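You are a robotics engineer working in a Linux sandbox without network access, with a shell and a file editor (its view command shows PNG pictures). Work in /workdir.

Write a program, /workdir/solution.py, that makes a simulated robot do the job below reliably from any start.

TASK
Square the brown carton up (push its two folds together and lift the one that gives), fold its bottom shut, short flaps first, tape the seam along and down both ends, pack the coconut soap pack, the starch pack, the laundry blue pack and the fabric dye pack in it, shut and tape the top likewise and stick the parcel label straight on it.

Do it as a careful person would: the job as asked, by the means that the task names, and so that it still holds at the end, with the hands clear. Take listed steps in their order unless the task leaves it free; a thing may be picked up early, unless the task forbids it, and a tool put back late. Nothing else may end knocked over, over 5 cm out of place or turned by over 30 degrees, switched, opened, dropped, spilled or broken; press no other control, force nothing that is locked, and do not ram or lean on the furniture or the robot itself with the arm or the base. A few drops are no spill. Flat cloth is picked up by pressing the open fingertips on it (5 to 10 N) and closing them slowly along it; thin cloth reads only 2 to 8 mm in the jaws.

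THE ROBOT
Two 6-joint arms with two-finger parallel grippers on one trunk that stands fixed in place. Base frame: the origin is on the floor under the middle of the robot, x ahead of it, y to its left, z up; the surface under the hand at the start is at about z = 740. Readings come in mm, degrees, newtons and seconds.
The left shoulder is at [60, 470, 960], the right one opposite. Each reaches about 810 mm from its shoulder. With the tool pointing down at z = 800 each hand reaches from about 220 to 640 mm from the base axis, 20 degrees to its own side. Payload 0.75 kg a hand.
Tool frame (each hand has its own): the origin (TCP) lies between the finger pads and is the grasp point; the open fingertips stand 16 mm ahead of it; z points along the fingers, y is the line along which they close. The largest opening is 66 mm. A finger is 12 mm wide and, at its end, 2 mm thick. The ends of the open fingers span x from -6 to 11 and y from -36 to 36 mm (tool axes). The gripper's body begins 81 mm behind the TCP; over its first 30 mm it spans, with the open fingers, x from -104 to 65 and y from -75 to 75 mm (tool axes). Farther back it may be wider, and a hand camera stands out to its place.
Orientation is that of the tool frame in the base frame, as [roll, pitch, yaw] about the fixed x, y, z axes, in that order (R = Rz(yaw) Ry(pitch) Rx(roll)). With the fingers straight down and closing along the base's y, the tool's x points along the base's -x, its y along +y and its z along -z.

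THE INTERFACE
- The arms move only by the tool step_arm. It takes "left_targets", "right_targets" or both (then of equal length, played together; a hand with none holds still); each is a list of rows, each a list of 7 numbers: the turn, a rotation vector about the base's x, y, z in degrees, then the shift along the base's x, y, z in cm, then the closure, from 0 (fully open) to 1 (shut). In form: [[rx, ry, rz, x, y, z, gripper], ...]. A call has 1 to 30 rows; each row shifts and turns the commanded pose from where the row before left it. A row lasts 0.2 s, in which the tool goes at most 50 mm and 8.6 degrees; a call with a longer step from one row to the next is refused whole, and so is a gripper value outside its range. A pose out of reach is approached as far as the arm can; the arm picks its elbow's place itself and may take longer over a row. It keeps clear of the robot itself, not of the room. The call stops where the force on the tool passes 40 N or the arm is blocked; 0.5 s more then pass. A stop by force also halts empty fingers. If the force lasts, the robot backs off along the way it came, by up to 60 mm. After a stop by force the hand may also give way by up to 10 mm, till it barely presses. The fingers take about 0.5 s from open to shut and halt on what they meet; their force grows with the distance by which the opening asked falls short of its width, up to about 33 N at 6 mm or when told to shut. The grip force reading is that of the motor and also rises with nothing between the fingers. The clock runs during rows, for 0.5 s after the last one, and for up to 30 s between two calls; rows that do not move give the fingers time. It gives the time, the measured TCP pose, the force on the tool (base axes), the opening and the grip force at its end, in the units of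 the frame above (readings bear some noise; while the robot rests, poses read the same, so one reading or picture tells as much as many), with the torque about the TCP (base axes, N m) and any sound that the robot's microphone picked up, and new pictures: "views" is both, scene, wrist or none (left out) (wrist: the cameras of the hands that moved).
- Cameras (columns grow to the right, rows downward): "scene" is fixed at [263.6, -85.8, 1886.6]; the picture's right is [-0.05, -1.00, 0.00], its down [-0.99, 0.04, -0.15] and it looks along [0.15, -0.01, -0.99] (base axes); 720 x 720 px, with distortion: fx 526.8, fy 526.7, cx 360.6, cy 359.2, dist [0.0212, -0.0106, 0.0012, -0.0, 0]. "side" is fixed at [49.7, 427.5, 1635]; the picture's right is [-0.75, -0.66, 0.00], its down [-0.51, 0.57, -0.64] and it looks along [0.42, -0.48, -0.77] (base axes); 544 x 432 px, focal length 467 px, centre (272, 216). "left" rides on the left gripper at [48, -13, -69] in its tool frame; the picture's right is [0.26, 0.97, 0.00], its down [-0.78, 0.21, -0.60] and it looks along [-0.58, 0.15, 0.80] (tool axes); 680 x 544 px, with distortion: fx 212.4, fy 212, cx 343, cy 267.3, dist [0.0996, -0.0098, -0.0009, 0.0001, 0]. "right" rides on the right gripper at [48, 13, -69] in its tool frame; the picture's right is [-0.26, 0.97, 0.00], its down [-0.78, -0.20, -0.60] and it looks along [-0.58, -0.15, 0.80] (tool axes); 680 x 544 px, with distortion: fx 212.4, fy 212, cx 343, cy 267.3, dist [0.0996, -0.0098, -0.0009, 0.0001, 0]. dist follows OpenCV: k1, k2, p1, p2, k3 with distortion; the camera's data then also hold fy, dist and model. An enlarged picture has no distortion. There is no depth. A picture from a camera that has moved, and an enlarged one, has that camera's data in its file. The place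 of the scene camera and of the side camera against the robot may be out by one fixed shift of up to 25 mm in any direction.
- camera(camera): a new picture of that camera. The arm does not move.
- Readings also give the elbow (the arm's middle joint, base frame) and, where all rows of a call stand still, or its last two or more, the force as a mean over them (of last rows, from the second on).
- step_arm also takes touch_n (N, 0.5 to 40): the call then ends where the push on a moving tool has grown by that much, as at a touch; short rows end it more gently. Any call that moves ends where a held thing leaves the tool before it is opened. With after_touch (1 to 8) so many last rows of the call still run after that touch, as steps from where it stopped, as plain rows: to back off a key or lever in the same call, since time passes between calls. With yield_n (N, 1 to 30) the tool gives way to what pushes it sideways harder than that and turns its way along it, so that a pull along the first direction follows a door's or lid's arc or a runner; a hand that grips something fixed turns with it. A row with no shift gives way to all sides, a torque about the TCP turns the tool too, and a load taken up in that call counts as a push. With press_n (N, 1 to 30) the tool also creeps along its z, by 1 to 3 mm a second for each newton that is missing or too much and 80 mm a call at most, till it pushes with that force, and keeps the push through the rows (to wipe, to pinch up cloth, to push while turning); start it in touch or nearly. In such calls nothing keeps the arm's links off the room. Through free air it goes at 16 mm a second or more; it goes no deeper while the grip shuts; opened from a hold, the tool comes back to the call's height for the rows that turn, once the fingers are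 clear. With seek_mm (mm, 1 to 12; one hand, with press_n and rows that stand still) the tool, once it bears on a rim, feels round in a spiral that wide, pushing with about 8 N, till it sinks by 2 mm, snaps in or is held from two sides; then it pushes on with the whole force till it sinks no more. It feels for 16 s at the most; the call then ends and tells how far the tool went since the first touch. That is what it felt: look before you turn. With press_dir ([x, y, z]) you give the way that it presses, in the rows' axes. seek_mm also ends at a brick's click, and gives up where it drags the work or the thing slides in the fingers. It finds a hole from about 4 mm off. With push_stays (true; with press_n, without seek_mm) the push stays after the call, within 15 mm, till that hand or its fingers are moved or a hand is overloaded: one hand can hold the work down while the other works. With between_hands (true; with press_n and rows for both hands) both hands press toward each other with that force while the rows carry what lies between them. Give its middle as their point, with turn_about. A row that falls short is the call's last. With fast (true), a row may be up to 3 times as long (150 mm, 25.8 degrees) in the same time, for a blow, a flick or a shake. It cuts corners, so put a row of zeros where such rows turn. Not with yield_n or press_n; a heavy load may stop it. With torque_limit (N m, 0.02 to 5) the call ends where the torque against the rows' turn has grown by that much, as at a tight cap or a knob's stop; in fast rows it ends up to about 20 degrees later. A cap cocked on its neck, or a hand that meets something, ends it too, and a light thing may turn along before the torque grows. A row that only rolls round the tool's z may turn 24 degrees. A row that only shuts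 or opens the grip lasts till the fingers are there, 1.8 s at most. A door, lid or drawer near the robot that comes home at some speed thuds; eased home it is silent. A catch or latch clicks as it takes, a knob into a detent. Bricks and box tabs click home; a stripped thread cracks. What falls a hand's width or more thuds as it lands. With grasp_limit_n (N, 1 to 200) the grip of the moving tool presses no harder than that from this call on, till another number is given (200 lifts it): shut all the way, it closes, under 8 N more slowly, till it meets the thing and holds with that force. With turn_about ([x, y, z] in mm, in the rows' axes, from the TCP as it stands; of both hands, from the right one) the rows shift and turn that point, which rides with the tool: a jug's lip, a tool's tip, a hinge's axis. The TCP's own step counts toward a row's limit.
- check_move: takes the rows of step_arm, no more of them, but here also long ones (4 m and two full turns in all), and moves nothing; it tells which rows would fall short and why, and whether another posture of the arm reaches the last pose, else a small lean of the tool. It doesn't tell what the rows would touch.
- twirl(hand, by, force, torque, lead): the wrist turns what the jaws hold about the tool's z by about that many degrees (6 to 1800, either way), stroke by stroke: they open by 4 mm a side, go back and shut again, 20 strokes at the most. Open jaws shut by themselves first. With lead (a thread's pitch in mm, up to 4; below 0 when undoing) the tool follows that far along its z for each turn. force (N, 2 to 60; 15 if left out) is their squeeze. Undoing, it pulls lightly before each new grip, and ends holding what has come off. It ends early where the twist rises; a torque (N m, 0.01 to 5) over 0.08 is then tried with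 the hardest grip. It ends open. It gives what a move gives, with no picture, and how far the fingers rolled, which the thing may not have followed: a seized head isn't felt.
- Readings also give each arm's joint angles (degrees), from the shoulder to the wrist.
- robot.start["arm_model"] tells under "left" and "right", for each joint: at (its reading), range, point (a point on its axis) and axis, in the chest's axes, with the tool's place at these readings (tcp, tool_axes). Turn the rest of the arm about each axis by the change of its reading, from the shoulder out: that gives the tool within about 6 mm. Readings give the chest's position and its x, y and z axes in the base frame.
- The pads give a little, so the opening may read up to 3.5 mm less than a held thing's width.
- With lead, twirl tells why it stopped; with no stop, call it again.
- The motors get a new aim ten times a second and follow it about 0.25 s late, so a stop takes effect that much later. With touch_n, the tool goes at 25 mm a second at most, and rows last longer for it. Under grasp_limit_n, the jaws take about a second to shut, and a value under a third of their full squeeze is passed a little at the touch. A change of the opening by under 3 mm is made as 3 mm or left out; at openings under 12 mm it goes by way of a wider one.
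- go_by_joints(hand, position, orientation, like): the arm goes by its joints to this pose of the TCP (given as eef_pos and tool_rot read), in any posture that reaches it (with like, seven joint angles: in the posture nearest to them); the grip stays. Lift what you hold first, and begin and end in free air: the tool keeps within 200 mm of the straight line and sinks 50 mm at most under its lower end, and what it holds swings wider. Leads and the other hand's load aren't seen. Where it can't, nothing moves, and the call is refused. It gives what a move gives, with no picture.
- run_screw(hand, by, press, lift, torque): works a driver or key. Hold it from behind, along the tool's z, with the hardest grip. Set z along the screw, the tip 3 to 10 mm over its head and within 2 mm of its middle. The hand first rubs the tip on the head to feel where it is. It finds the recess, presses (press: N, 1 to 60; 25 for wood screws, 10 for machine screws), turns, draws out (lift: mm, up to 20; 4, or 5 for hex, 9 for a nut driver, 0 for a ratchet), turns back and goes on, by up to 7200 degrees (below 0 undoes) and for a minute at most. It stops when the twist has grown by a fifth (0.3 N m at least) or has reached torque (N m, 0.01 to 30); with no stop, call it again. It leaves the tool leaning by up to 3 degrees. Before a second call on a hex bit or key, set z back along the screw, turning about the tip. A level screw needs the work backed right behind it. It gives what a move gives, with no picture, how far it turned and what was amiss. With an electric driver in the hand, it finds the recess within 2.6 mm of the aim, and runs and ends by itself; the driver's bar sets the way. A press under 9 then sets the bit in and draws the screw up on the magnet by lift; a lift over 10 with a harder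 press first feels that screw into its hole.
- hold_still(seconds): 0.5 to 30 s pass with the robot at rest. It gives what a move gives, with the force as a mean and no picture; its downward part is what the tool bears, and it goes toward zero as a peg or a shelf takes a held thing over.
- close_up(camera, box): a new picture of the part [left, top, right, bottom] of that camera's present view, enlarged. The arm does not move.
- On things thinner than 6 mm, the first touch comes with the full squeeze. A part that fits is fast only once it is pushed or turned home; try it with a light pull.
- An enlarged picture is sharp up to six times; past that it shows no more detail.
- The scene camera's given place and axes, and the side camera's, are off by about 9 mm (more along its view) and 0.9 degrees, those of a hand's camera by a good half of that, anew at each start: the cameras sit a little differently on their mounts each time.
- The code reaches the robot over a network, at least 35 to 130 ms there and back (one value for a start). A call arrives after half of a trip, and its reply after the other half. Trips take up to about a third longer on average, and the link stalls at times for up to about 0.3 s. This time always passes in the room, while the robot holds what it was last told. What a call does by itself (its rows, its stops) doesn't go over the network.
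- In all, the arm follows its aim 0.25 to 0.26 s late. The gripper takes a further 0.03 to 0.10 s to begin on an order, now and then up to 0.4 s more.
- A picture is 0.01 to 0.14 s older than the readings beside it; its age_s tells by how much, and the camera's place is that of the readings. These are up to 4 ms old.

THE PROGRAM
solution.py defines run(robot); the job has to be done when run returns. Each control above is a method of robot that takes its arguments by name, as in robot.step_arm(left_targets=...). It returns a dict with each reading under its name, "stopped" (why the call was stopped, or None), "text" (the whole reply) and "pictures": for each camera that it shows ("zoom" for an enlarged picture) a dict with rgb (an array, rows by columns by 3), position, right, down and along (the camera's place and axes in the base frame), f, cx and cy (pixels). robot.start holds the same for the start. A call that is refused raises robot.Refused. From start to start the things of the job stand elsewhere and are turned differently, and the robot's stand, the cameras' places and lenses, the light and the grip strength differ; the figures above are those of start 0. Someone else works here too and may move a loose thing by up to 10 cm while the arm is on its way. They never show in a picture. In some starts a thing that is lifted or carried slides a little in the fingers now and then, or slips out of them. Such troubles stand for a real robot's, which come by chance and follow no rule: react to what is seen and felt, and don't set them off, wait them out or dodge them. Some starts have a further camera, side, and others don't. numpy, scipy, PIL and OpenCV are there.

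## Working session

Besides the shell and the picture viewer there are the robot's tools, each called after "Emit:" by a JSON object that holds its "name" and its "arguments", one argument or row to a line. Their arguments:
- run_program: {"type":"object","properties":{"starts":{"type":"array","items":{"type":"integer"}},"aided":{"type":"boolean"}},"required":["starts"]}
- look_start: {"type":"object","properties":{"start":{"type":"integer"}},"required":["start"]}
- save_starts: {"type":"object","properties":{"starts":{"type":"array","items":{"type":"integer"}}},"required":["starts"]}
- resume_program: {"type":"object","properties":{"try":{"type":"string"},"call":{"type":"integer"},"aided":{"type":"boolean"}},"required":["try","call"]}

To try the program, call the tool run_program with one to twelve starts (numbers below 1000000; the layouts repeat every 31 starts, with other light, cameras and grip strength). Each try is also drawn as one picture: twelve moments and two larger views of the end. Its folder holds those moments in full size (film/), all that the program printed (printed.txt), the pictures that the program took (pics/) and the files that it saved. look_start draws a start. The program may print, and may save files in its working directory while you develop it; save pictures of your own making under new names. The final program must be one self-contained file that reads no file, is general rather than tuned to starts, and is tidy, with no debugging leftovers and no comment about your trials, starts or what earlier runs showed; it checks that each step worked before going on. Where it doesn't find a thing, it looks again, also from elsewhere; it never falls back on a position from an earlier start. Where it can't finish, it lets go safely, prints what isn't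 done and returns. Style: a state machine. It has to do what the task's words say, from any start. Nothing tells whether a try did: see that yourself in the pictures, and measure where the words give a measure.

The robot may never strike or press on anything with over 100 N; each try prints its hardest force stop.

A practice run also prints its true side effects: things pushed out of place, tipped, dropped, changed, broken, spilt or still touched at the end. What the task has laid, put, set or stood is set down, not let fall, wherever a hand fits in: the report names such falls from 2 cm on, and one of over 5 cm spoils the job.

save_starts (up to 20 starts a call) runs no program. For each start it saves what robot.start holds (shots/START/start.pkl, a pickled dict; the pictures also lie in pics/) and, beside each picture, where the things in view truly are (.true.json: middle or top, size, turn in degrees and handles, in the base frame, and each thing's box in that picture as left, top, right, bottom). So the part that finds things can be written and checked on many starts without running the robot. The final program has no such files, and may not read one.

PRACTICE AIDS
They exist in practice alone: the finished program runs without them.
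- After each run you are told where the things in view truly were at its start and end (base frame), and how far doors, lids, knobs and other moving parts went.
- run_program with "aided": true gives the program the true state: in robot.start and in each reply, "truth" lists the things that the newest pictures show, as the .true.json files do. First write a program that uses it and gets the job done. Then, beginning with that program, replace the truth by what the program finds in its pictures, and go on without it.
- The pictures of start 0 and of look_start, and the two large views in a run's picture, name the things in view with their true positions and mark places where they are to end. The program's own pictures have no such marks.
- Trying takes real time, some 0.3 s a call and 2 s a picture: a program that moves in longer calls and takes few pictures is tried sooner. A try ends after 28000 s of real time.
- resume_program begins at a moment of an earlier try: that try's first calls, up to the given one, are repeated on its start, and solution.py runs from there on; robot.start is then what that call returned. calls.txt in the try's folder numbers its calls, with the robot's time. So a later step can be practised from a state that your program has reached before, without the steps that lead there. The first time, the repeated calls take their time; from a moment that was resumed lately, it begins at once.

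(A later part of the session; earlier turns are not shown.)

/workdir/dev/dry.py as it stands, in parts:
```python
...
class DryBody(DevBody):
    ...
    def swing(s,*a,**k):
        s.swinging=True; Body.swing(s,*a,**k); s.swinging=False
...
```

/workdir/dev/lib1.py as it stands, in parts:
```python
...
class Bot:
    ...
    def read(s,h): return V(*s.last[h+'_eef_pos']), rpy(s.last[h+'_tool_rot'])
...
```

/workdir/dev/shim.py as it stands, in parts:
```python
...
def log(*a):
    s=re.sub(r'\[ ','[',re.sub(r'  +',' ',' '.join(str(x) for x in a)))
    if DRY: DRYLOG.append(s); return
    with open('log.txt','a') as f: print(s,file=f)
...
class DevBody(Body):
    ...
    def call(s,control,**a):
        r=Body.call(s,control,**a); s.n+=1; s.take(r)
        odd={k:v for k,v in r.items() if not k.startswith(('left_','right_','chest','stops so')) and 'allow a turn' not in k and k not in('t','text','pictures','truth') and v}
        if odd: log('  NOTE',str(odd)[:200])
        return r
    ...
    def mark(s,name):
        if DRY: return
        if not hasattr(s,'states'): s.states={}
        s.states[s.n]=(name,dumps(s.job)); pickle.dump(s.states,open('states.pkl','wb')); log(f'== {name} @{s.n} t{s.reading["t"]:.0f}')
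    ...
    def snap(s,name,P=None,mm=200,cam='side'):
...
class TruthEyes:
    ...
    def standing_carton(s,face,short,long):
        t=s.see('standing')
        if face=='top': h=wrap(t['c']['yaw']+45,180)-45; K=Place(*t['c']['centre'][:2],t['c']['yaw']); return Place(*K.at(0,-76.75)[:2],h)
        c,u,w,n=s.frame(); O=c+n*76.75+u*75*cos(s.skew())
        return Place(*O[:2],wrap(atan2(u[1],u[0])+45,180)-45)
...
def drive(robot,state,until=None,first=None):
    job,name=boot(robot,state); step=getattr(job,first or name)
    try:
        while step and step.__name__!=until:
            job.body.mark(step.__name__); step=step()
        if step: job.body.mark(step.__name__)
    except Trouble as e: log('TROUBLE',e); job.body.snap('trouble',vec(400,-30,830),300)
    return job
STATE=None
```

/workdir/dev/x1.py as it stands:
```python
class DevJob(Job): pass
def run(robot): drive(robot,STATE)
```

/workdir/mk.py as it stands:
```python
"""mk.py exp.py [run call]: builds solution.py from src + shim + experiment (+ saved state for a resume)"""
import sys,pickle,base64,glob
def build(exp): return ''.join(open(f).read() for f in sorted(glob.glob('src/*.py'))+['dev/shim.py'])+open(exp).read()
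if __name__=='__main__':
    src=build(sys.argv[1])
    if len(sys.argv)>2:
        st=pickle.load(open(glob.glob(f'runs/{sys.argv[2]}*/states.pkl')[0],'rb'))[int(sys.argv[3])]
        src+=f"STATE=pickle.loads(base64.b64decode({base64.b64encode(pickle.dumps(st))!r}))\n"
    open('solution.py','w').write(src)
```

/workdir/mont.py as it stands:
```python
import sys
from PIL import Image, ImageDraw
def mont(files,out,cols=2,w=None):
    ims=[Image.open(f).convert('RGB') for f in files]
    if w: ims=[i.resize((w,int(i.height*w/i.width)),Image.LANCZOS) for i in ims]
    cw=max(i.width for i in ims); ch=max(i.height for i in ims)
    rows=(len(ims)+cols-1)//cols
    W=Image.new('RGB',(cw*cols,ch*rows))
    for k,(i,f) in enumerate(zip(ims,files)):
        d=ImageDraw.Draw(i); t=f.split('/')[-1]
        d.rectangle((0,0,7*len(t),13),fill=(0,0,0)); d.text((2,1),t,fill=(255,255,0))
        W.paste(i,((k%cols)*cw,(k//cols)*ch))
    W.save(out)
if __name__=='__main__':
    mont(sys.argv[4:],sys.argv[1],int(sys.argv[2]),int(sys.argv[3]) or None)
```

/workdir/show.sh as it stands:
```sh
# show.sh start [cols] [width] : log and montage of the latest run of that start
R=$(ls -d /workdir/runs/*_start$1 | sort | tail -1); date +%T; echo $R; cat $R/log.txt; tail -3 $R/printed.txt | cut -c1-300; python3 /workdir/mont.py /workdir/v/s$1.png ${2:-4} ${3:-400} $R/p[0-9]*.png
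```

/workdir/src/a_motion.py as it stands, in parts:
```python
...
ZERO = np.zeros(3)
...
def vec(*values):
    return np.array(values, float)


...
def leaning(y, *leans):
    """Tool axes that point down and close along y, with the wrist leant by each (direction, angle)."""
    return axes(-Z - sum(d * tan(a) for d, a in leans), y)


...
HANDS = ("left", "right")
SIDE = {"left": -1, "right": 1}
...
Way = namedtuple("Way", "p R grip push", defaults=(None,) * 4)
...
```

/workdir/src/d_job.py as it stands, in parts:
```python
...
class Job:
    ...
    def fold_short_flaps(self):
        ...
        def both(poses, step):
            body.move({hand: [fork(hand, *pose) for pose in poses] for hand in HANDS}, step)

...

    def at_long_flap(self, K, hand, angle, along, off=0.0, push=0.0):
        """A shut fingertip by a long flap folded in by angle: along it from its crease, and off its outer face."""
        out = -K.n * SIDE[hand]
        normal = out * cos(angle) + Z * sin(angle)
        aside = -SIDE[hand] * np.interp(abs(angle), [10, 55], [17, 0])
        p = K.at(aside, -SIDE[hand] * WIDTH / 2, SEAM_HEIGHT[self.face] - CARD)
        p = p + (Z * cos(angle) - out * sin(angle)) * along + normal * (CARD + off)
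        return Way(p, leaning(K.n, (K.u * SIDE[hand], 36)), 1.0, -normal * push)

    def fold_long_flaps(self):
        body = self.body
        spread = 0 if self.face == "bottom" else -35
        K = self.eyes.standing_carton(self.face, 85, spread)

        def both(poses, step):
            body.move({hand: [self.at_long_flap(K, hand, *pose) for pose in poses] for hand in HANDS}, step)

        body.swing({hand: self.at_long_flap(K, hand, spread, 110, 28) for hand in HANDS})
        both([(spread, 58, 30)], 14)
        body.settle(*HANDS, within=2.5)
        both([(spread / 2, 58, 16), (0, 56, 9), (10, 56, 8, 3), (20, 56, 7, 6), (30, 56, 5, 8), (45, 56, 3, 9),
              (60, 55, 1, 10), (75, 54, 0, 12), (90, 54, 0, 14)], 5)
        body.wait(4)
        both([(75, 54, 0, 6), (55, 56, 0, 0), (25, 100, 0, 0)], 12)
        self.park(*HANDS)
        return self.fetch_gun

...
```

Emit:
{"name": "resume_program", "arguments": {
  "try": "050_start15",
  "call": 109,
  "aided": true
}}

```text
start 15: the program ran to its end; ended at 430 s after 101 calls; force stops 1, the hardest at 40 N; side effects: carton front top is still touched; picture: runs/051_start15/film.png
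truly, at the start (base frame, mm): brown carton middle [446.0, -10.0, 742.0], turned -90.0 degrees; coconut soap pack middle [427.0, 347.0, 762.0], turned -34.0 degrees; brown carton inside top [401.0, -10.0, 818.0], turned -90.0 degrees; starch pack middle [377.0, 274.0, 761.0], turned -34.0 degrees; laundry blue pack middle [533.0, 274.0, 759.0], turned -34.0 degrees; fabric dye pack middle [483.0, 202.0, 758.0], turned -34.0 degrees; parcel label middle [420.0, -522.0, 815.0], turned -90.0 degrees; brown carton back bottom flap middle [357.0, -160.0, 751.0], turned to 0.0 degrees (shut 90.0, open 0.0); brown carton back wall middle [446.0, -160.0, 751.0], turned to 178.0 degrees (shut 90.0, open 0.0); brown carton front bottom flap middle [357.0, -10.0, 742.0], turned to 0.0 degrees (shut 90.0, open 0.0); brown carton left bottom flap middle [361.0, 25.0, 748.0], turned to 0.0 degrees (shut 90.0, open 0.0); goods tray middle [455.0, 274.0, 745.0], turned -124.0 degrees; brown carton left wall middle [446.0, 25.0, 748.0], turned to 2.0 degrees (shut 90.0, open 0.0); brown carton back top flap middle [535.0, -160.0, 751.0], turned to 0.0 degrees (shut 90.0, open 0.0); brown carton front top flap middle [535.0, -10.0, 742.0], turned to 0.0 degrees (shut 90.0, open 0.0); brown carton left top flap middle [531.0, 25.0, 748.0], turned to 0.0 degrees (shut 90.0, open 0.0)
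truly, at the end (base frame, mm): brown carton middle [347.0, -112.0, 792.0], turned 148.0 degrees; coconut soap pack middle [420.0, -105.0, 765.0], turned -28.0 degrees; brown carton inside top [387.0, -46.0, 748.0], turned 148.0 degrees; starch pack middle [459.0, -50.0, 764.0], turned -35.0 degrees; laundry blue pack middle [331.0, -50.0, 762.0], turned -32.0 degrees; fabric dye pack middle [362.0, 2.0, 761.0], turned -33.0 degrees; parcel label middle [420.0, -522.0, 815.0], turned -90.0 degrees; brown carton front top flap middle [336.0, -129.0, 875.0], turned to -32.4 degrees (shut 90.0, open 0.0); brown carton back top flap middle [441.0, 40.0, 872.0], turned to -41.2 degrees (shut 90.0, open 0.0); brown carton back wall middle [428.0, 19.0, 792.0], turned to 90.0 degrees (shut 90.0, open 0.0); brown carton left top flap middle [450.0, -86.0, 846.0], turned to 79.5 degrees (shut 90.0, open 0.0); brown carton right top flap middle [324.0, -7.0, 846.0], turned to 80.0 degrees (shut 90.0, open 0.0); brown carton back bottom flap middle [408.0, -14.0, 742.0], turned to 90.2 degrees (shut 90.0, open 0.0); brown carton front bottom flap middle [367.0, -79.0, 742.0], turned to 90.2 degrees (shut 90.0, open 0.0); brown carton left wall middle [482.0, -105.0, 792.0], turned to 90.0 degrees (shut 90.0, open 0.0); brown carton right wall middle [292.0, 13.0, 792.0], turned to 90.0 degrees (shut 90.0, open 0.0)
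truly, parts that move: brown carton back bottom flap turns from 90 (shut) to 0 (open) degrees: 0 at the start, 0 to 90.6 on the way, 90.2 at the end; brown carton back wall turns from 90 (shut) to 0 (open) degrees: 178 at the start, 90 to 178 on the way, 90 at the end; brown carton front bottom flap turns from 90 (shut) to 0 (open) degrees: 0 at the start, 0 to 90.6 on the way, 90.2 at the end; brown carton left bottom flap turns from 90 (shut) to 0 (open) degrees: 0 at the start, 0 to 94.6 on the way, 89.9 at the end; brown carton left wall turns from 90 (shut) to 0 (open) degrees: 2 at the start, 2 to 90 on the way, 90 at the end; brown carton back top flap turns from 90 (shut) to 0 (open) degrees: 0 at the start, -75.7 to 0.6 on the way, -41.2 at the end; brown carton front top flap turns from 90 (shut) to 0 (open) degrees: 0 at the start, -67.8 to 1.2 on the way, -32.4 at the end; brown carton left top flap turns from 90 (shut) to 0 (open) degrees: 0 at the start, 0 to 136.2 on the way, 79.5 at the end
```

```bash
cd /workdir && sh show.sh 15 5 300 | sed 's/ T bB9.*(\[/ ([/'
```

```text
20:47:54
/workdir/runs/051_start15
== spread_flaps @109 t250
 T ([347, -99, 792], 142.0, 90)
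#112 l p[442 -6 903] e[1 0 -1] F[2 -2 4] g0 r p[348 -73 908] e[0 -2 4] F[2 2 4] g0
#116 l p[476 60 867] e[3 -2 0] F[1 -7 8] g0 r p[315 -138 867] e[-1 1 0] F[10 10 2] g0
#118 l p[457 12 960] e[1 -1 2] F[0 0 -6] g0 r p[332 -90 956] e[0 0 -2] F[1 0 -7] g0
== pack @119 t271
 T bT-41 fT-37 ([352, -104, 792], 148.0, 90)
 T bT-41 fT-37 ([352, -104, 792], 148.0, 90)
#123 l p[431 346 765] e[4 -1 1] F[-7 3 4] g66
#127 grip l 1.00 -> 51.5 F32.8 1.7s
#128 l p[381 366 893] e[0 2 1] F[11 -4 -5] g52
#130 l p[383 -28 876] e[0 5 -4] F[-5 10 0] g52
#132 l p[423 -93 779] e[3 -1 1] F[-5 10 2] g52
 ([352, -104, 792], 148.0, 90)
#134 grip l 0.09 -> 60.5 F0.0 1.3s
#135 l p[297 67 994] e[2 -3 4] F[6 -13 2] g60
 T bT-41 fT-36 ([350, -108, 792], 148.0, 90)
 T bT-41 fT-36 ([350, -108, 792], 148.0, 90)
 P [390.7 -42.9] [(array([57., -29., 25.]), 3, 0)]
== pack @138 t304
 T bT-41 fT-36 ([350, -108, 792], 148.0, 90)
 T bT-41 fT-36 ([350, -108, 792], 148.0, 90)
#142 l p[380 272 764] e[3 -2 2] F[-6 3 4] g66
#146 grip l 1.00 -> 50.8 F33.4 1.1s
#147 l p[338 306 892] e[0 2 1] F[9 -5 -4] g51
#149 l p[383 -34 881] e[3 2 1] F[-1 3 2] g51
#152 l p[453 -46 786] e[1 -2 10] F[-3 3 8] g51
 ([350, -108, 792], 148.0, 90)
#154 grip l 0.12 -> 57.7 F0.1 1.3s
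#155 l p[294 64 994] e[0 -1 4] F[6 -11 2] g58
 T bT-41 fT-36 ([350, -109, 792], 148.0, 90)
 T bT-41 fT-36 ([350, -109, 792], 148.0, 90)
 P [390.7 -43.9] [(array([59., -32., 25.]), 3, 0), (array([64., 35., 24.]), -3, 0)]
== pack @158 t336
 T bT-41 fT-36 ([350, -109, 792], 148.0, 90)
 T bT-41 fT-36 ([350, -109, 792], 148.0, 90)
#162 l p[532 273 761] e[-1 -1 3] F[3 -2 4] g66
#165 grip l 1.00 -> 45.0 F32.4 1.7s
#166 l p[499 288 885] e[0 1 -3] F[15 -7 -3] g45
#168 l p[381 -37 880] e[0 1 0] F[-11 19 -3] g45
#169 l p[335 -42 768] e[1 3 -3] F[0 0 3] g45
 ([350, -109, 792], 148.0, 90)
#171 grip l 0.18 -> 54.2 F0.0 1.3s
#172 l p[295 61 990] e[2 -3 0] F[5 -12 2] g54
 T bT-41 fT-36 ([350, -109, 792], 148.0, 90)
 T bT-41 fT-36 ([350, -109, 792], 148.0, 90)
 P [390.7 -43.9] [(array([59., -32., 25.]), 3, 0), (array([64., 35., 24.]), -3, 0), (array([-46., -31., 22.]), 1, 0)]
== pack @175 t367
 T bT-41 fT-36 ([350, -109, 792], 148.0, 90)
 T bT-41 fT-36 ([350, -109, 792], 148.0, 90)
#179 l p[483 201 757] e[0 -1 1] F[2 -1 4] g66
#180 grip l 1.00 -> 47.1 F33.3 1.2s
#181 l p[451 221 883] e[-1 -1 -3] F[14 -8 -3] g47
#183 l p[383 -38 879] e[2 0 -1] F[-11 20 -4] g47
#187 l p[365 6 774] e[-1 -1 4] F[0 2 3] g47
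 ([350, -109, 792], 148.0, 90)
#189 grip l 0.15 -> 55.8 F0.0 1.4s
#190 l p[293 64 993] e[0 0 3] F[5 -12 2] g56
 T bT-41 fT-36 ([350, -109, 792], 148.0, 90)
 T bT-41 fT-36 ([350, -109, 792], 148.0, 90)
 P [390.7 -43.9] [(array([60., -32., 25.]), 3, 0), (array([64., 35., 24.]), -3, 0), (array([-46., -33., 22.]), 0, 0), (array([-47., 28., 21.]), -1, 0)]
== fold_short_flaps @193 t398
 T bT-41 fT-36 ([350, -109, 792], 148.0, 90)
#196 l p[326 36 916] e[1 -2 6] F[-3 6 2] g59 r p[493 -68 905] e[0 -1 -6] F[22 14 0] g59
#198 l p[363 14 893] e[-3 2 0] F[-10 18 0] g46 r p[459 -46 898] e[8 -5 5] F[20 10 2] g46
#199 l p[373 7 848] e[0 -1 5] F[-7 15 3] g39 r p[450 -38 853] e[4 -1 11] F[3 0 9] g39
#200 l p[349 23 800] e[3 -2 5] F[-3 7 3] g0 r p[470 -49 805] e[-2 5 10] F[-2 0 8] g0
#202 l p[353 20 926] e[-1 0 -2] F[0 1 -5] g0 r p[465 -50 928] e[1 -1 0] F[1 1 -6] g0
== fold_long_flaps @203 t423
 T bT-41 fT-36 lT80 lW90 ([347, -108, 792], 148.0, 90)
#206 l p[473 79 877] e[7 11 6] F[-2 12 14] g0 r p[311 -153 886] e[1 1 16] F[-15 -15 18] g0
 NOTE {'stopped': 'stopped in row 1 (right hand): the force on the tool passed its limit at 40 N (the readings are from after the stop); the commanded pose is now the measured one', 'stopped in row 1 (right
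TROUBLE stopped in row 1 (right hand): the force on the tool passed its limit at 40 N (the readings are from after the stop); the commanded pose is now the measured one
 ([347, -112, 792], 148.0, 90)
```

View /workdir/v/s15.png

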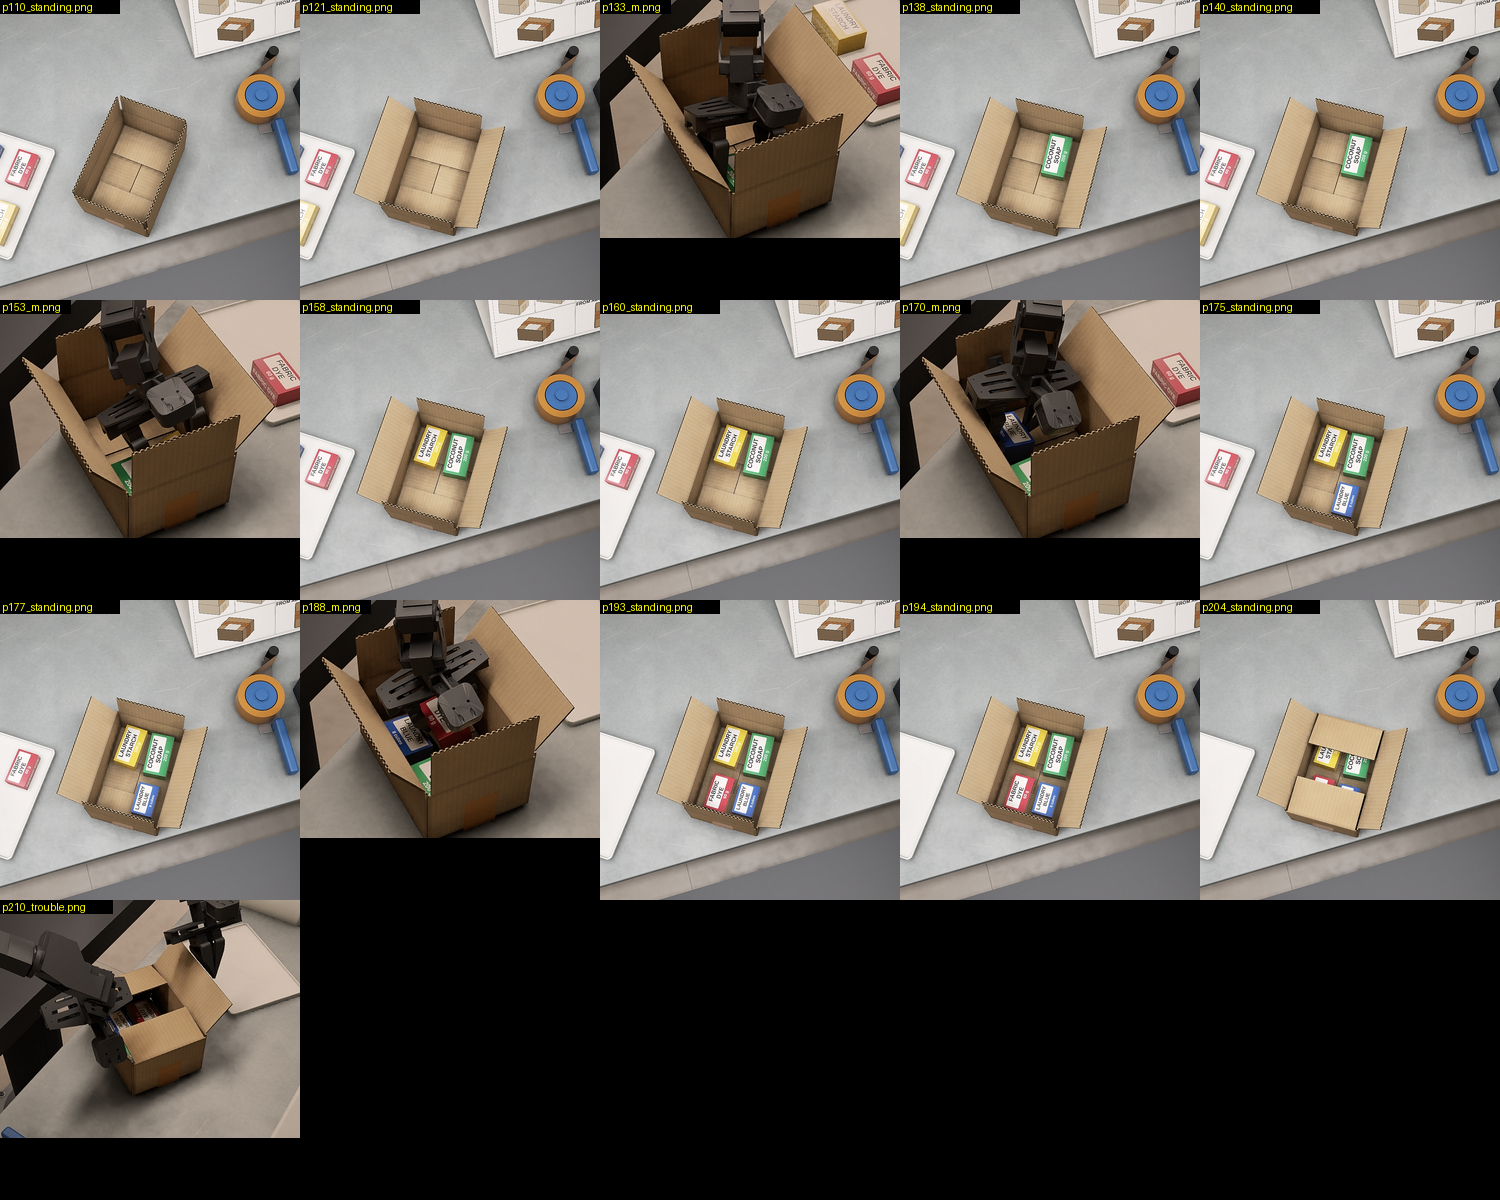

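```bash
cd /workdir && python3 - <<'E'
s=open('src/d_job.py').read()
s=s.replace("def at_long_flap(self, K, hand, angle, along, off=0.0, push=0.0):","def at_long_flap(self, K, hand, angle, along, off=0.0, push=0.0, lean=0.0):")
s=s.replace("return Way(p, leaning(K.n, (K.u * SIDE[hand], 36)), 1.0, -normal * push)","return Way(p, leaning(K.n, (K.u * SIDE[hand], 36), (out, lean)), 1.0, -normal * push)")
a=s.index("        body.swing({hand: self.at_long_flap(K, hand, spread, 110, 28)"); b=s.index("        both([(spread / 2, 58, 16)")
s=s[:a]+'''        if self.face == "bottom":
            body.swing({hand: self.at_long_flap(K, hand, 0, 110, 28) for hand in HANDS})
            both([(0, 58, 24)], 14)
        else:
            body.swing({hand: self.at_long_flap(K, hand, 0, 110, 72, 0, 20) for hand in HANDS})
            both([(0, 36, 68, 0, 20)], 14)
            both([(-35, 56, 16, 0, 20), (-20, 56, 14, 2, 14), (0, 56, 12, 2, 5)], 7)
'''+s[b:].replace("both([(spread / 2, 58, 16), (0, 56, 9), ","both([(0, 56, 9), ",1)
open('src/d_job.py','w').write(s)
E
cat > dev/x2.py <<'E'
class DevJob(Job):
    def watch(s,f,skip,mm=260):
        b=s.body; mv=b.move; n=[0]; b.quiet=False
        def move(ways,*a,**k):
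            n[0]+=1; mv(ways,*a,**k)
            if n[0] in skip: b.snap('m',vec(400,-30,850),mm)
        b.move=move
        try: return f()
        finally: del b.move
    def go(s): return s.watch(s.fold_long_flaps,(1,2,3),200)
    def fetch_label(s): s.body.snap('end',vec(390,-40,800),170); s.body.snap('end',vec(390,-40,800),170,'scene')
def run(robot): drive(robot,STATE,first='go')
E
python3 dev/dry.py dev/x1.py "USE=(0,15,9);TURN=6;TWIST=7" | grep "^[0-9]\|long_"; python3 mk.py dev/x2.py 051_start15 203
```

```text
0 turn_over bottom  the left arm can't go straight to [439.   8. 890.]
fold_long_flapsB reach 597(9) marg 16(9) q5 37(9) gap 23(0) low 210(0) 
fold_long_flapsT reach 565(9) marg 16(9) q5 23(9) gap 23(15) low 137(9) 
```

Emit:
{"name": "resume_program", "arguments": {
  "try": "051_start15",
  "call": 203,
  "aided": true
}}

```text
start 15: the program ran to its end; ended at 434 s after 8 calls; force stops 1, the hardest at 40 N; side effects: carton back top is still touched; carton front top is still touched; picture: runs/052_start15/film.png
truly, at the start (base frame, mm): brown carton middle [446.0, -10.0, 742.0], turned -90.0 degrees; coconut soap pack middle [427.0, 347.0, 762.0], turned -34.0 degrees; brown carton inside top [401.0, -10.0, 818.0], turned -90.0 degrees; starch pack middle [377.0, 274.0, 761.0], turned -34.0 degrees; laundry blue pack middle [533.0, 274.0, 759.0], turned -34.0 degrees; fabric dye pack middle [483.0, 202.0, 758.0], turned -34.0 degrees; parcel label middle [420.0, -522.0, 815.0], turned -90.0 degrees; brown carton back bottom flap middle [357.0, -160.0, 751.0], turned to 0.0 degrees (shut 90.0, open 0.0); brown carton back wall middle [446.0, -160.0, 751.0], turned to 178.0 degrees (shut 90.0, open 0.0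); brown carton front bottom flap middle [357.0, -10.0, 742.0], turned to 0.0 degrees (shut 90.0, open 0.0); brown carton left bottom flap middle [361.0, 25.0, 748.0], turned to 0.0 degrees (shut 90.0, open 0.0); goods tray middle [455.0, 274.0, 745.0], turned -124.0 degrees; brown carton left wall middle [446.0, 25.0, 748.0], turned to 2.0 degrees (shut 90.0, open 0.0); brown carton back top flap middle [535.0, -160.0, 751.0], turned to 0.0 degrees (shut 90.0, open 0.0); brown carton front top flap middle [535.0, -10.0, 742.0], turned to 0.0 degrees (shut 90.0, open 0.0); brown carton left top flap middle [531.0, 25.0, 748.0], turned to 0.0 degrees (shut 90.0, open 0.0)
truly, at the end (base frame, mm): brown carton middle [359.0, -111.0, 792.0], turned 153.0 degrees; coconut soap pack middle [432.0, -98.0, 765.0], turned -23.0 degrees; brown carton inside top [394.0, -42.0, 748.0], turned 153.0 degrees; starch pack middle [465.0, -39.0, 764.0], turned -29.0 degrees; laundry blue pack middle [338.0, -51.0, 762.0], turned -26.0 degrees; fabric dye pack middle [364.0, 4.0, 761.0], turned -28.0 degrees; parcel label middle [420.0, -522.0, 815.0], turned -90.0 degrees; brown carton back top flap middle [423.0, 16.0, 879.0], turned to 17.0 degrees (shut 90.0, open 0.0); brown carton front top flap middle [364.0, -101.0, 879.0], turned to 17.4 degrees (shut 90.0, open 0.0); brown carton back wall middle [428.0, 26.0, 792.0], turned to 90.1 degrees (shut 90.0, open 0.0); brown carton left top flap middle [460.0, -76.0, 845.0], turned to 80.3 degrees (shut 90.0, open 0.0); brown carton right top flap middle [327.0, -9.0, 845.0], turned to 80.5 degrees (shut 90.0, open 0.0); brown carton back bottom flap middle [411.0, -8.0, 742.0], turned to 90.1 degrees (shut 90.0, open 0.0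); brown carton left wall middle [494.0, -92.0, 792.0], turned to 89.9 degrees (shut 90.0, open 0.0); brown carton right wall middle [294.0, 8.0, 792.0], turned to 89.9 degrees (shut 90.0, open 0.0); brown carton front bottom flap middle [376.0, -77.0, 742.0], turned to 90.2 degrees (shut 90.0, open 0.0)
truly, parts that move: brown carton back bottom flap turns from 90 (shut) to 0 (open) degrees: 0 at the start, 0 to 90.4 on the way, 90.1 at the end; brown carton back wall turns from 90 (shut) to 0 (open) degrees: 178 at the start, 90 to 178 on the way, 90.1 at the end; brown carton front bottom flap turns from 90 (shut) to 0 (open) degrees: 0 at the start, 0 to 90.5 on the way, 90.2 at the end; brown carton left bottom flap turns from 90 (shut) to 0 (open) degrees: 0 at the start, 0 to 90.8 on the way, 89.9 at the end; brown carton left wall turns from 90 (shut) to 0 (open) degrees: 2 at the start, 2 to 90 on the way, 89.9 at the end; brown carton back top flap turns from 90 (shut) to 0 (open) degrees: 0 at the start, -75.7 to 17 on the way, 17 at the end; brown carton front top flap turns from 90 (shut) to 0 (open) degrees: 0 at the start, -67.8 to 17.4 on the way, 17.4 at the end; brown carton left top flap turns from 90 (shut) to 0 (open) degrees: 0 at the start, 0 to 136.2 on the way, 80.3 at the end
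```

```bash
cd /workdir && sh show.sh 15 4 300 | sed 's/ T bB9.*(\[/ ([/'
```

```text
20:54:00
/workdir/runs/052_start15
== go @203 t423
 T bT-41 fT-36 lT80 lW90 ([347, -108, 792], 148.0, 90)
#206 l p[477 75 875] e[-3 3 -3] F[3 -1 4] g0 r p[296 -158 879] e[1 0 1] F[2 0 4] g0
 ([347, -108, 792], 148.0, 90)
#208 l p[447 25 896] e[-3 0 -2] F[-6 13 -1] g0 r p[326 -112 902] e[1 -2 4] F[-11 -10 0] g0
 ([347, -108, 792], 148.0, 90)
 NOTE {'stopped': 'stopped in row 12 (right hand): the force on the tool passed its limit at 40 N (the readings are from after the stop); the commanded pose is now the measured one', 'stopped in row 12 (rig
#210
TROUBLE stopped in row 12 (right hand): the force on the tool passed its limit at 40 N (the readings are from after the stop); the commanded pose is now the measured one
 ([359, -111, 792], 153.0, 90)
```

View /workdir/v/s15.png

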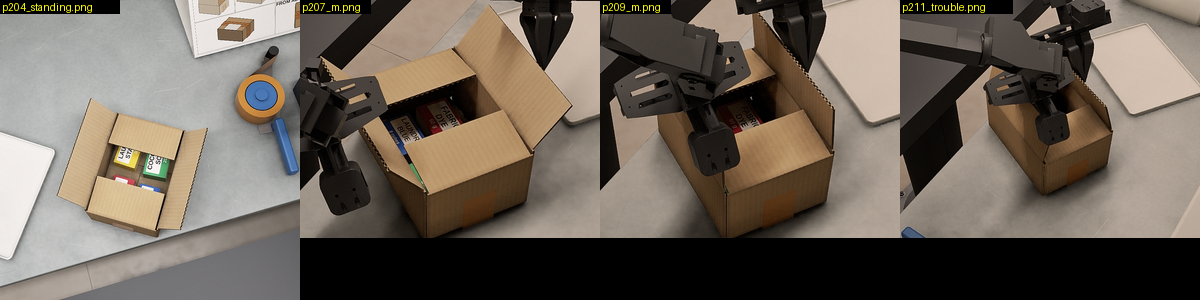

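```bash
cd /workdir
grep -h -A1 "== fold_long" runs/03[4-9]*/log.txt runs/041*/log.txt | grep " T" ; grep -h -A1 "== fold_long" runs/041_start15/log.txt | tail -1
cat > dev/x2.py <<'E'
class DevJob(Job):
    def go(s):
        b=s.body; w=b.wait; b.quiet=True
        def fl(tag):
            b.snap(None,vec(400,-30,850),200,'scene') if 0 else b.call('close_up',camera='scene',box=[200,200,520,520]); log(tag,[(k[2:8],v['now']) for k,v in sorted(b.truth.items()) if 'top flap' in k],[b.reading[h+'_contact_force'] for h in HANDS])
        def wait(t):
            fl('in'); b.move({h:Way(push=(-Z+s.K.u*SIDE[h])*11) for h in HANDS}); w(2); fl('pushed'); w(20); fl('held'); b.move({h:Way(push=ZERO) for h in HANDS})
        s.K=s.eyes.standing_carton('top',0,0); b.wait=wait; s.fold_short_flaps(); del b.wait; fl('rest'); b.mark('go2'); return s.go2
    def go2(s):
        b=s.body; K=s.eyes.standing_carton('top',0,0); b.quiet=True
        def fl(tag):
            b.call('close_up',camera='scene',box=[200,200,520,520]); log(tag,[(k[2:8],v['now']) for k,v in sorted(b.truth.items()) if 'top flap' in k],[b.reading[h+'_contact_force'] for h in HANDS],b.truth['c']['yaw'])
        def both(poses,step): b.move({h:[s.at_long_flap(K,h,*p) for p in poses] for h in HANDS},step)
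        b.swing({h:s.at_long_flap(K,h,0,110,72,0,20) for h in HANDS}); both([(0,36,68,0,20)],14); both([(-35,56,16,0,20),(-20,56,14,2,14),(0,56,12,2,5)],7); fl('0')
        for p in ((10,56,8,3),(16,56,7,5),(22,56,7,7),(26,56,6,9),(30,56,5,10)):
            both([p],4); fl(p); b.wait(4); fl('  4s')
def run(robot): drive(robot,STATE,first='go')
E
python3 mk.py dev/x2.py 051_start15 193
```

```text
 T rB84 rW87 ([332, -111, 866], -44.0, 90)
 T lW88 rB82 rW88 ([331, -100, 866], -44.0, 90)
 T lB83 lW88 rB84 rW88 ([331, -80, 866], -45.0, 90)
 T rB84 rW87 ([332, -110, 866], -42.0, 90)
 T rB82 rW88 ([333, -99, 866], -41.0, 90)
 T rB82 rW88 ([333, -99, 866], -41.0, 90)
```

Emit:
{"name": "resume_program", "arguments": {
  "try": "051_start15",
  "call": 193,
  "aided": true
}}

```text
start 15: the program ran to its end; ended at 480 s after 43 calls; force stops 0; side effects: carton back top is still touched; carton front top is still touched; picture: runs/053_start15/film.png
truly, at the start (base frame, mm): brown carton middle [446.0, -10.0, 742.0], turned -90.0 degrees; coconut soap pack middle [427.0, 347.0, 762.0], turned -34.0 degrees; brown carton inside top [401.0, -10.0, 818.0], turned -90.0 degrees; starch pack middle [377.0, 274.0, 761.0], turned -34.0 degrees; laundry blue pack middle [533.0, 274.0, 759.0], turned -34.0 degrees; fabric dye pack middle [483.0, 202.0, 758.0], turned -34.0 degrees; parcel label middle [420.0, -522.0, 815.0], turned -90.0 degrees; brown carton back bottom flap middle [357.0, -160.0, 751.0], turned to 0.0 degrees (shut 90.0, open 0.0); brown carton back wall middle [446.0, -160.0, 751.0], turned to 178.0 degrees (shut 90.0, open 0.0); brown carton front bottom flap middle [357.0, -10.0, 742.0], turned to 0.0 degrees (shut 90.0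, open 0.0); brown carton left bottom flap middle [361.0, 25.0, 748.0], turned to 0.0 degrees (shut 90.0, open 0.0); goods tray middle [455.0, 274.0, 745.0], turned -124.0 degrees; brown carton left wall middle [446.0, 25.0, 748.0], turned to 2.0 degrees (shut 90.0, open 0.0); brown carton back top flap middle [535.0, -160.0, 751.0], turned to 0.0 degrees (shut 90.0, open 0.0); brown carton front top flap middle [535.0, -10.0, 742.0], turned to 0.0 degrees (shut 90.0, open 0.0); brown carton left top flap middle [531.0, 25.0, 748.0], turned to 0.0 degrees (shut 90.0, open 0.0)
truly, at the end (base frame, mm): brown carton middle [348.0, -115.0, 792.0], turned 151.0 degrees; coconut soap pack middle [421.0, -104.0, 765.0], turned -25.0 degrees; brown carton inside top [385.0, -48.0, 748.0], turned 151.0 degrees; starch pack middle [456.0, -47.0, 764.0], turned -32.0 degrees; laundry blue pack middle [328.0, -54.0, 762.0], turned -29.0 degrees; fabric dye pack middle [357.0, 0.0, 761.0], turned -30.0 degrees; parcel label middle [420.0, -522.0, 815.0], turned -90.0 degrees; brown carton back top flap middle [411.0, 0.0, 874.0], turned to 36.7 degrees (shut 90.0, open 0.0); brown carton front top flap middle [357.0, -97.0, 875.0], turned to 31.9 degrees (shut 90.0, open 0.0); brown carton left top flap middle [449.0, -83.0, 842.0], turned to 85.5 degrees (shut 90.0, open 0.0); brown carton right top flap middle [320.0, -12.0, 841.0], turned to 87.2 degrees (shut 90.0, open 0.0); brown carton back wall middle [422.0, 20.0, 792.0], turned to 90.1 degrees (shut 90.0, open 0.0); brown carton back bottom flap middle [403.0, -14.0, 742.0], turned to 90.0 degrees (shut 90.0, open 0.0); brown carton left wall middle [483.0, -102.0, 792.0], turned to 89.9 degrees (shut 90.0, open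 0.0); brown carton right wall middle [287.0, 7.0, 792.0], turned to 89.9 degrees (shut 90.0, open 0.0); brown carton front bottom flap middle [366.0, -81.0, 742.0], turned to 90.0 degrees (shut 90.0, open 0.0)
truly, parts that move: brown carton back bottom flap turns from 90 (shut) to 0 (open) degrees: 0 at the start, 0 to 90.4 on the way, 90 at the end; brown carton back wall turns from 90 (shut) to 0 (open) degrees: 178 at the start, 90 to 178 on the way, 90.1 at the end; brown carton front bottom flap turns from 90 (shut) to 0 (open) degrees: 0 at the start, 0 to 90.5 on the way, 90 at the end; brown carton left bottom flap turns from 90 (shut) to 0 (open) degrees: 0 at the start, 0 to 90.8 on the way, 89.7 at the end; brown carton left wall turns from 90 (shut) to 0 (open) degrees: 2 at the start, 2 to 90 on the way, 89.9 at the end; brown carton back top flap turns from 90 (shut) to 0 (open) degrees: 0 at the start, -75.7 to 36.7 on the way, 36.7 at the end; brown carton front top flap turns from 90 (shut) to 0 (open) degrees: 0 at the start, -67.8 to 31.9 on the way, 31.9 at the end; brown carton left top flap turns from 90 (shut) to 0 (open) degrees: 0 at the start, 0 to 136.7 on the way, 85.5 at the end
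```

```bash
cd /workdir && sh show.sh 15 4 300 | sed 's/ T bB9.*(\[/ ([/' | tr -d "',"
```

```text
21:08:10
/workdir/runs/053_start15
== go @193 t398
 T bT-41 fT-36 ([350 -109 792] 148.0 90)
 T bT-41 fT-36 ([350 -109 792] 148.0 90)
in [(back t -41.0) (left t 136.1) (right  136.6)] [[-4.3 13.0 3.0] [1.0 2.9 8.0]]
pushed [(back t -40.9) (left t 136.6) (right  143.7)] [[4.2 5.0 12.6] [-2.6 12.5 18.7]]
held [(back t -40.9) (left t 136.7) (right  143.9)] [[6.0 -1.4 12.9] [-7.0 9.2 18.0]]
rest [(back t -40.9) (front  -36.4) (left t 82.8)] [[9.1 -2.3 3.2] [9.8 3.8 3.9]]
== go2 @211 t444
== go2 @211 t444
 T bT-41 fT-36 lT83 lW90 ([348 -108 792] 148.0 90)
0 [(back t 5.3) (front  -1.4) (left t 82.7) (right  87.3)] [[-6.8 13.9 0.6] [-12.0 -11.2 0.2]] 148.0
(10 56 8 3) [(back t 17.3) (front  9.9) (left t 82.7) (right  87.3)] [[-3.6 11.2 0.8] [-12.3 -10.9 0.5]] 148.0
 4s [(back t 17.9) (front  10.3) (left t 82.7) (right  87.3)] [[-3.4 7.9 1.3] [-8.8 -8.2 1.3]] 148.0
(16 56 7 5) [(back t 23.0) (front  15.0) (left t 82.8) (right  87.3)] [[-3.8 14.5 1.7] [-13.3 -11.2 -0.7]] 148.0
 4s [(back t 23.7) (front  15.3) (left t 83.1) (right  87.3)] [[0.0 6.4 2.3] [-9.6 -8.2 0.5]] 148.0
(22 56 7 7) [(back t 25.1) (front  22.4) (left t 83.3) (right  87.2)] [[-0.2 7.2 3.6] [-13.5 -11.4 -0.1]] 150.0
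 4s [(back t 26.9) (front  22.8) (left t 83.8) (right  87.2)] [[1.1 3.8 4.2] [-10.6 -9.7 -0.4]] 150.0
(26 56 6 9) [(back t 28.9) (front  26.8) (left t 84.1) (right  87.2)] [[0.9 8.8 3.7] [-14.6 -12.6 0.3]] 150.0
 4s [(back t 31.1) (front  27.2) (left t 84.6) (right  87.2)] [[1.6 7.8 3.6] [-11.2 -9.6 0.5]] 150.0
(30 56 5 10) [(back t 35.9) (front  31.5) (left t 85.3) (right  87.2)] [[1.3 8.3 4.9] [-15.6 -11.9 2.5]] 151.0
 4s [(back t 36.7) (front  31.9) (left t 85.4) (right  87.2)] [[1.5 7.2 4.7] [-12.1 -9.7 2.9]] 151.0
```

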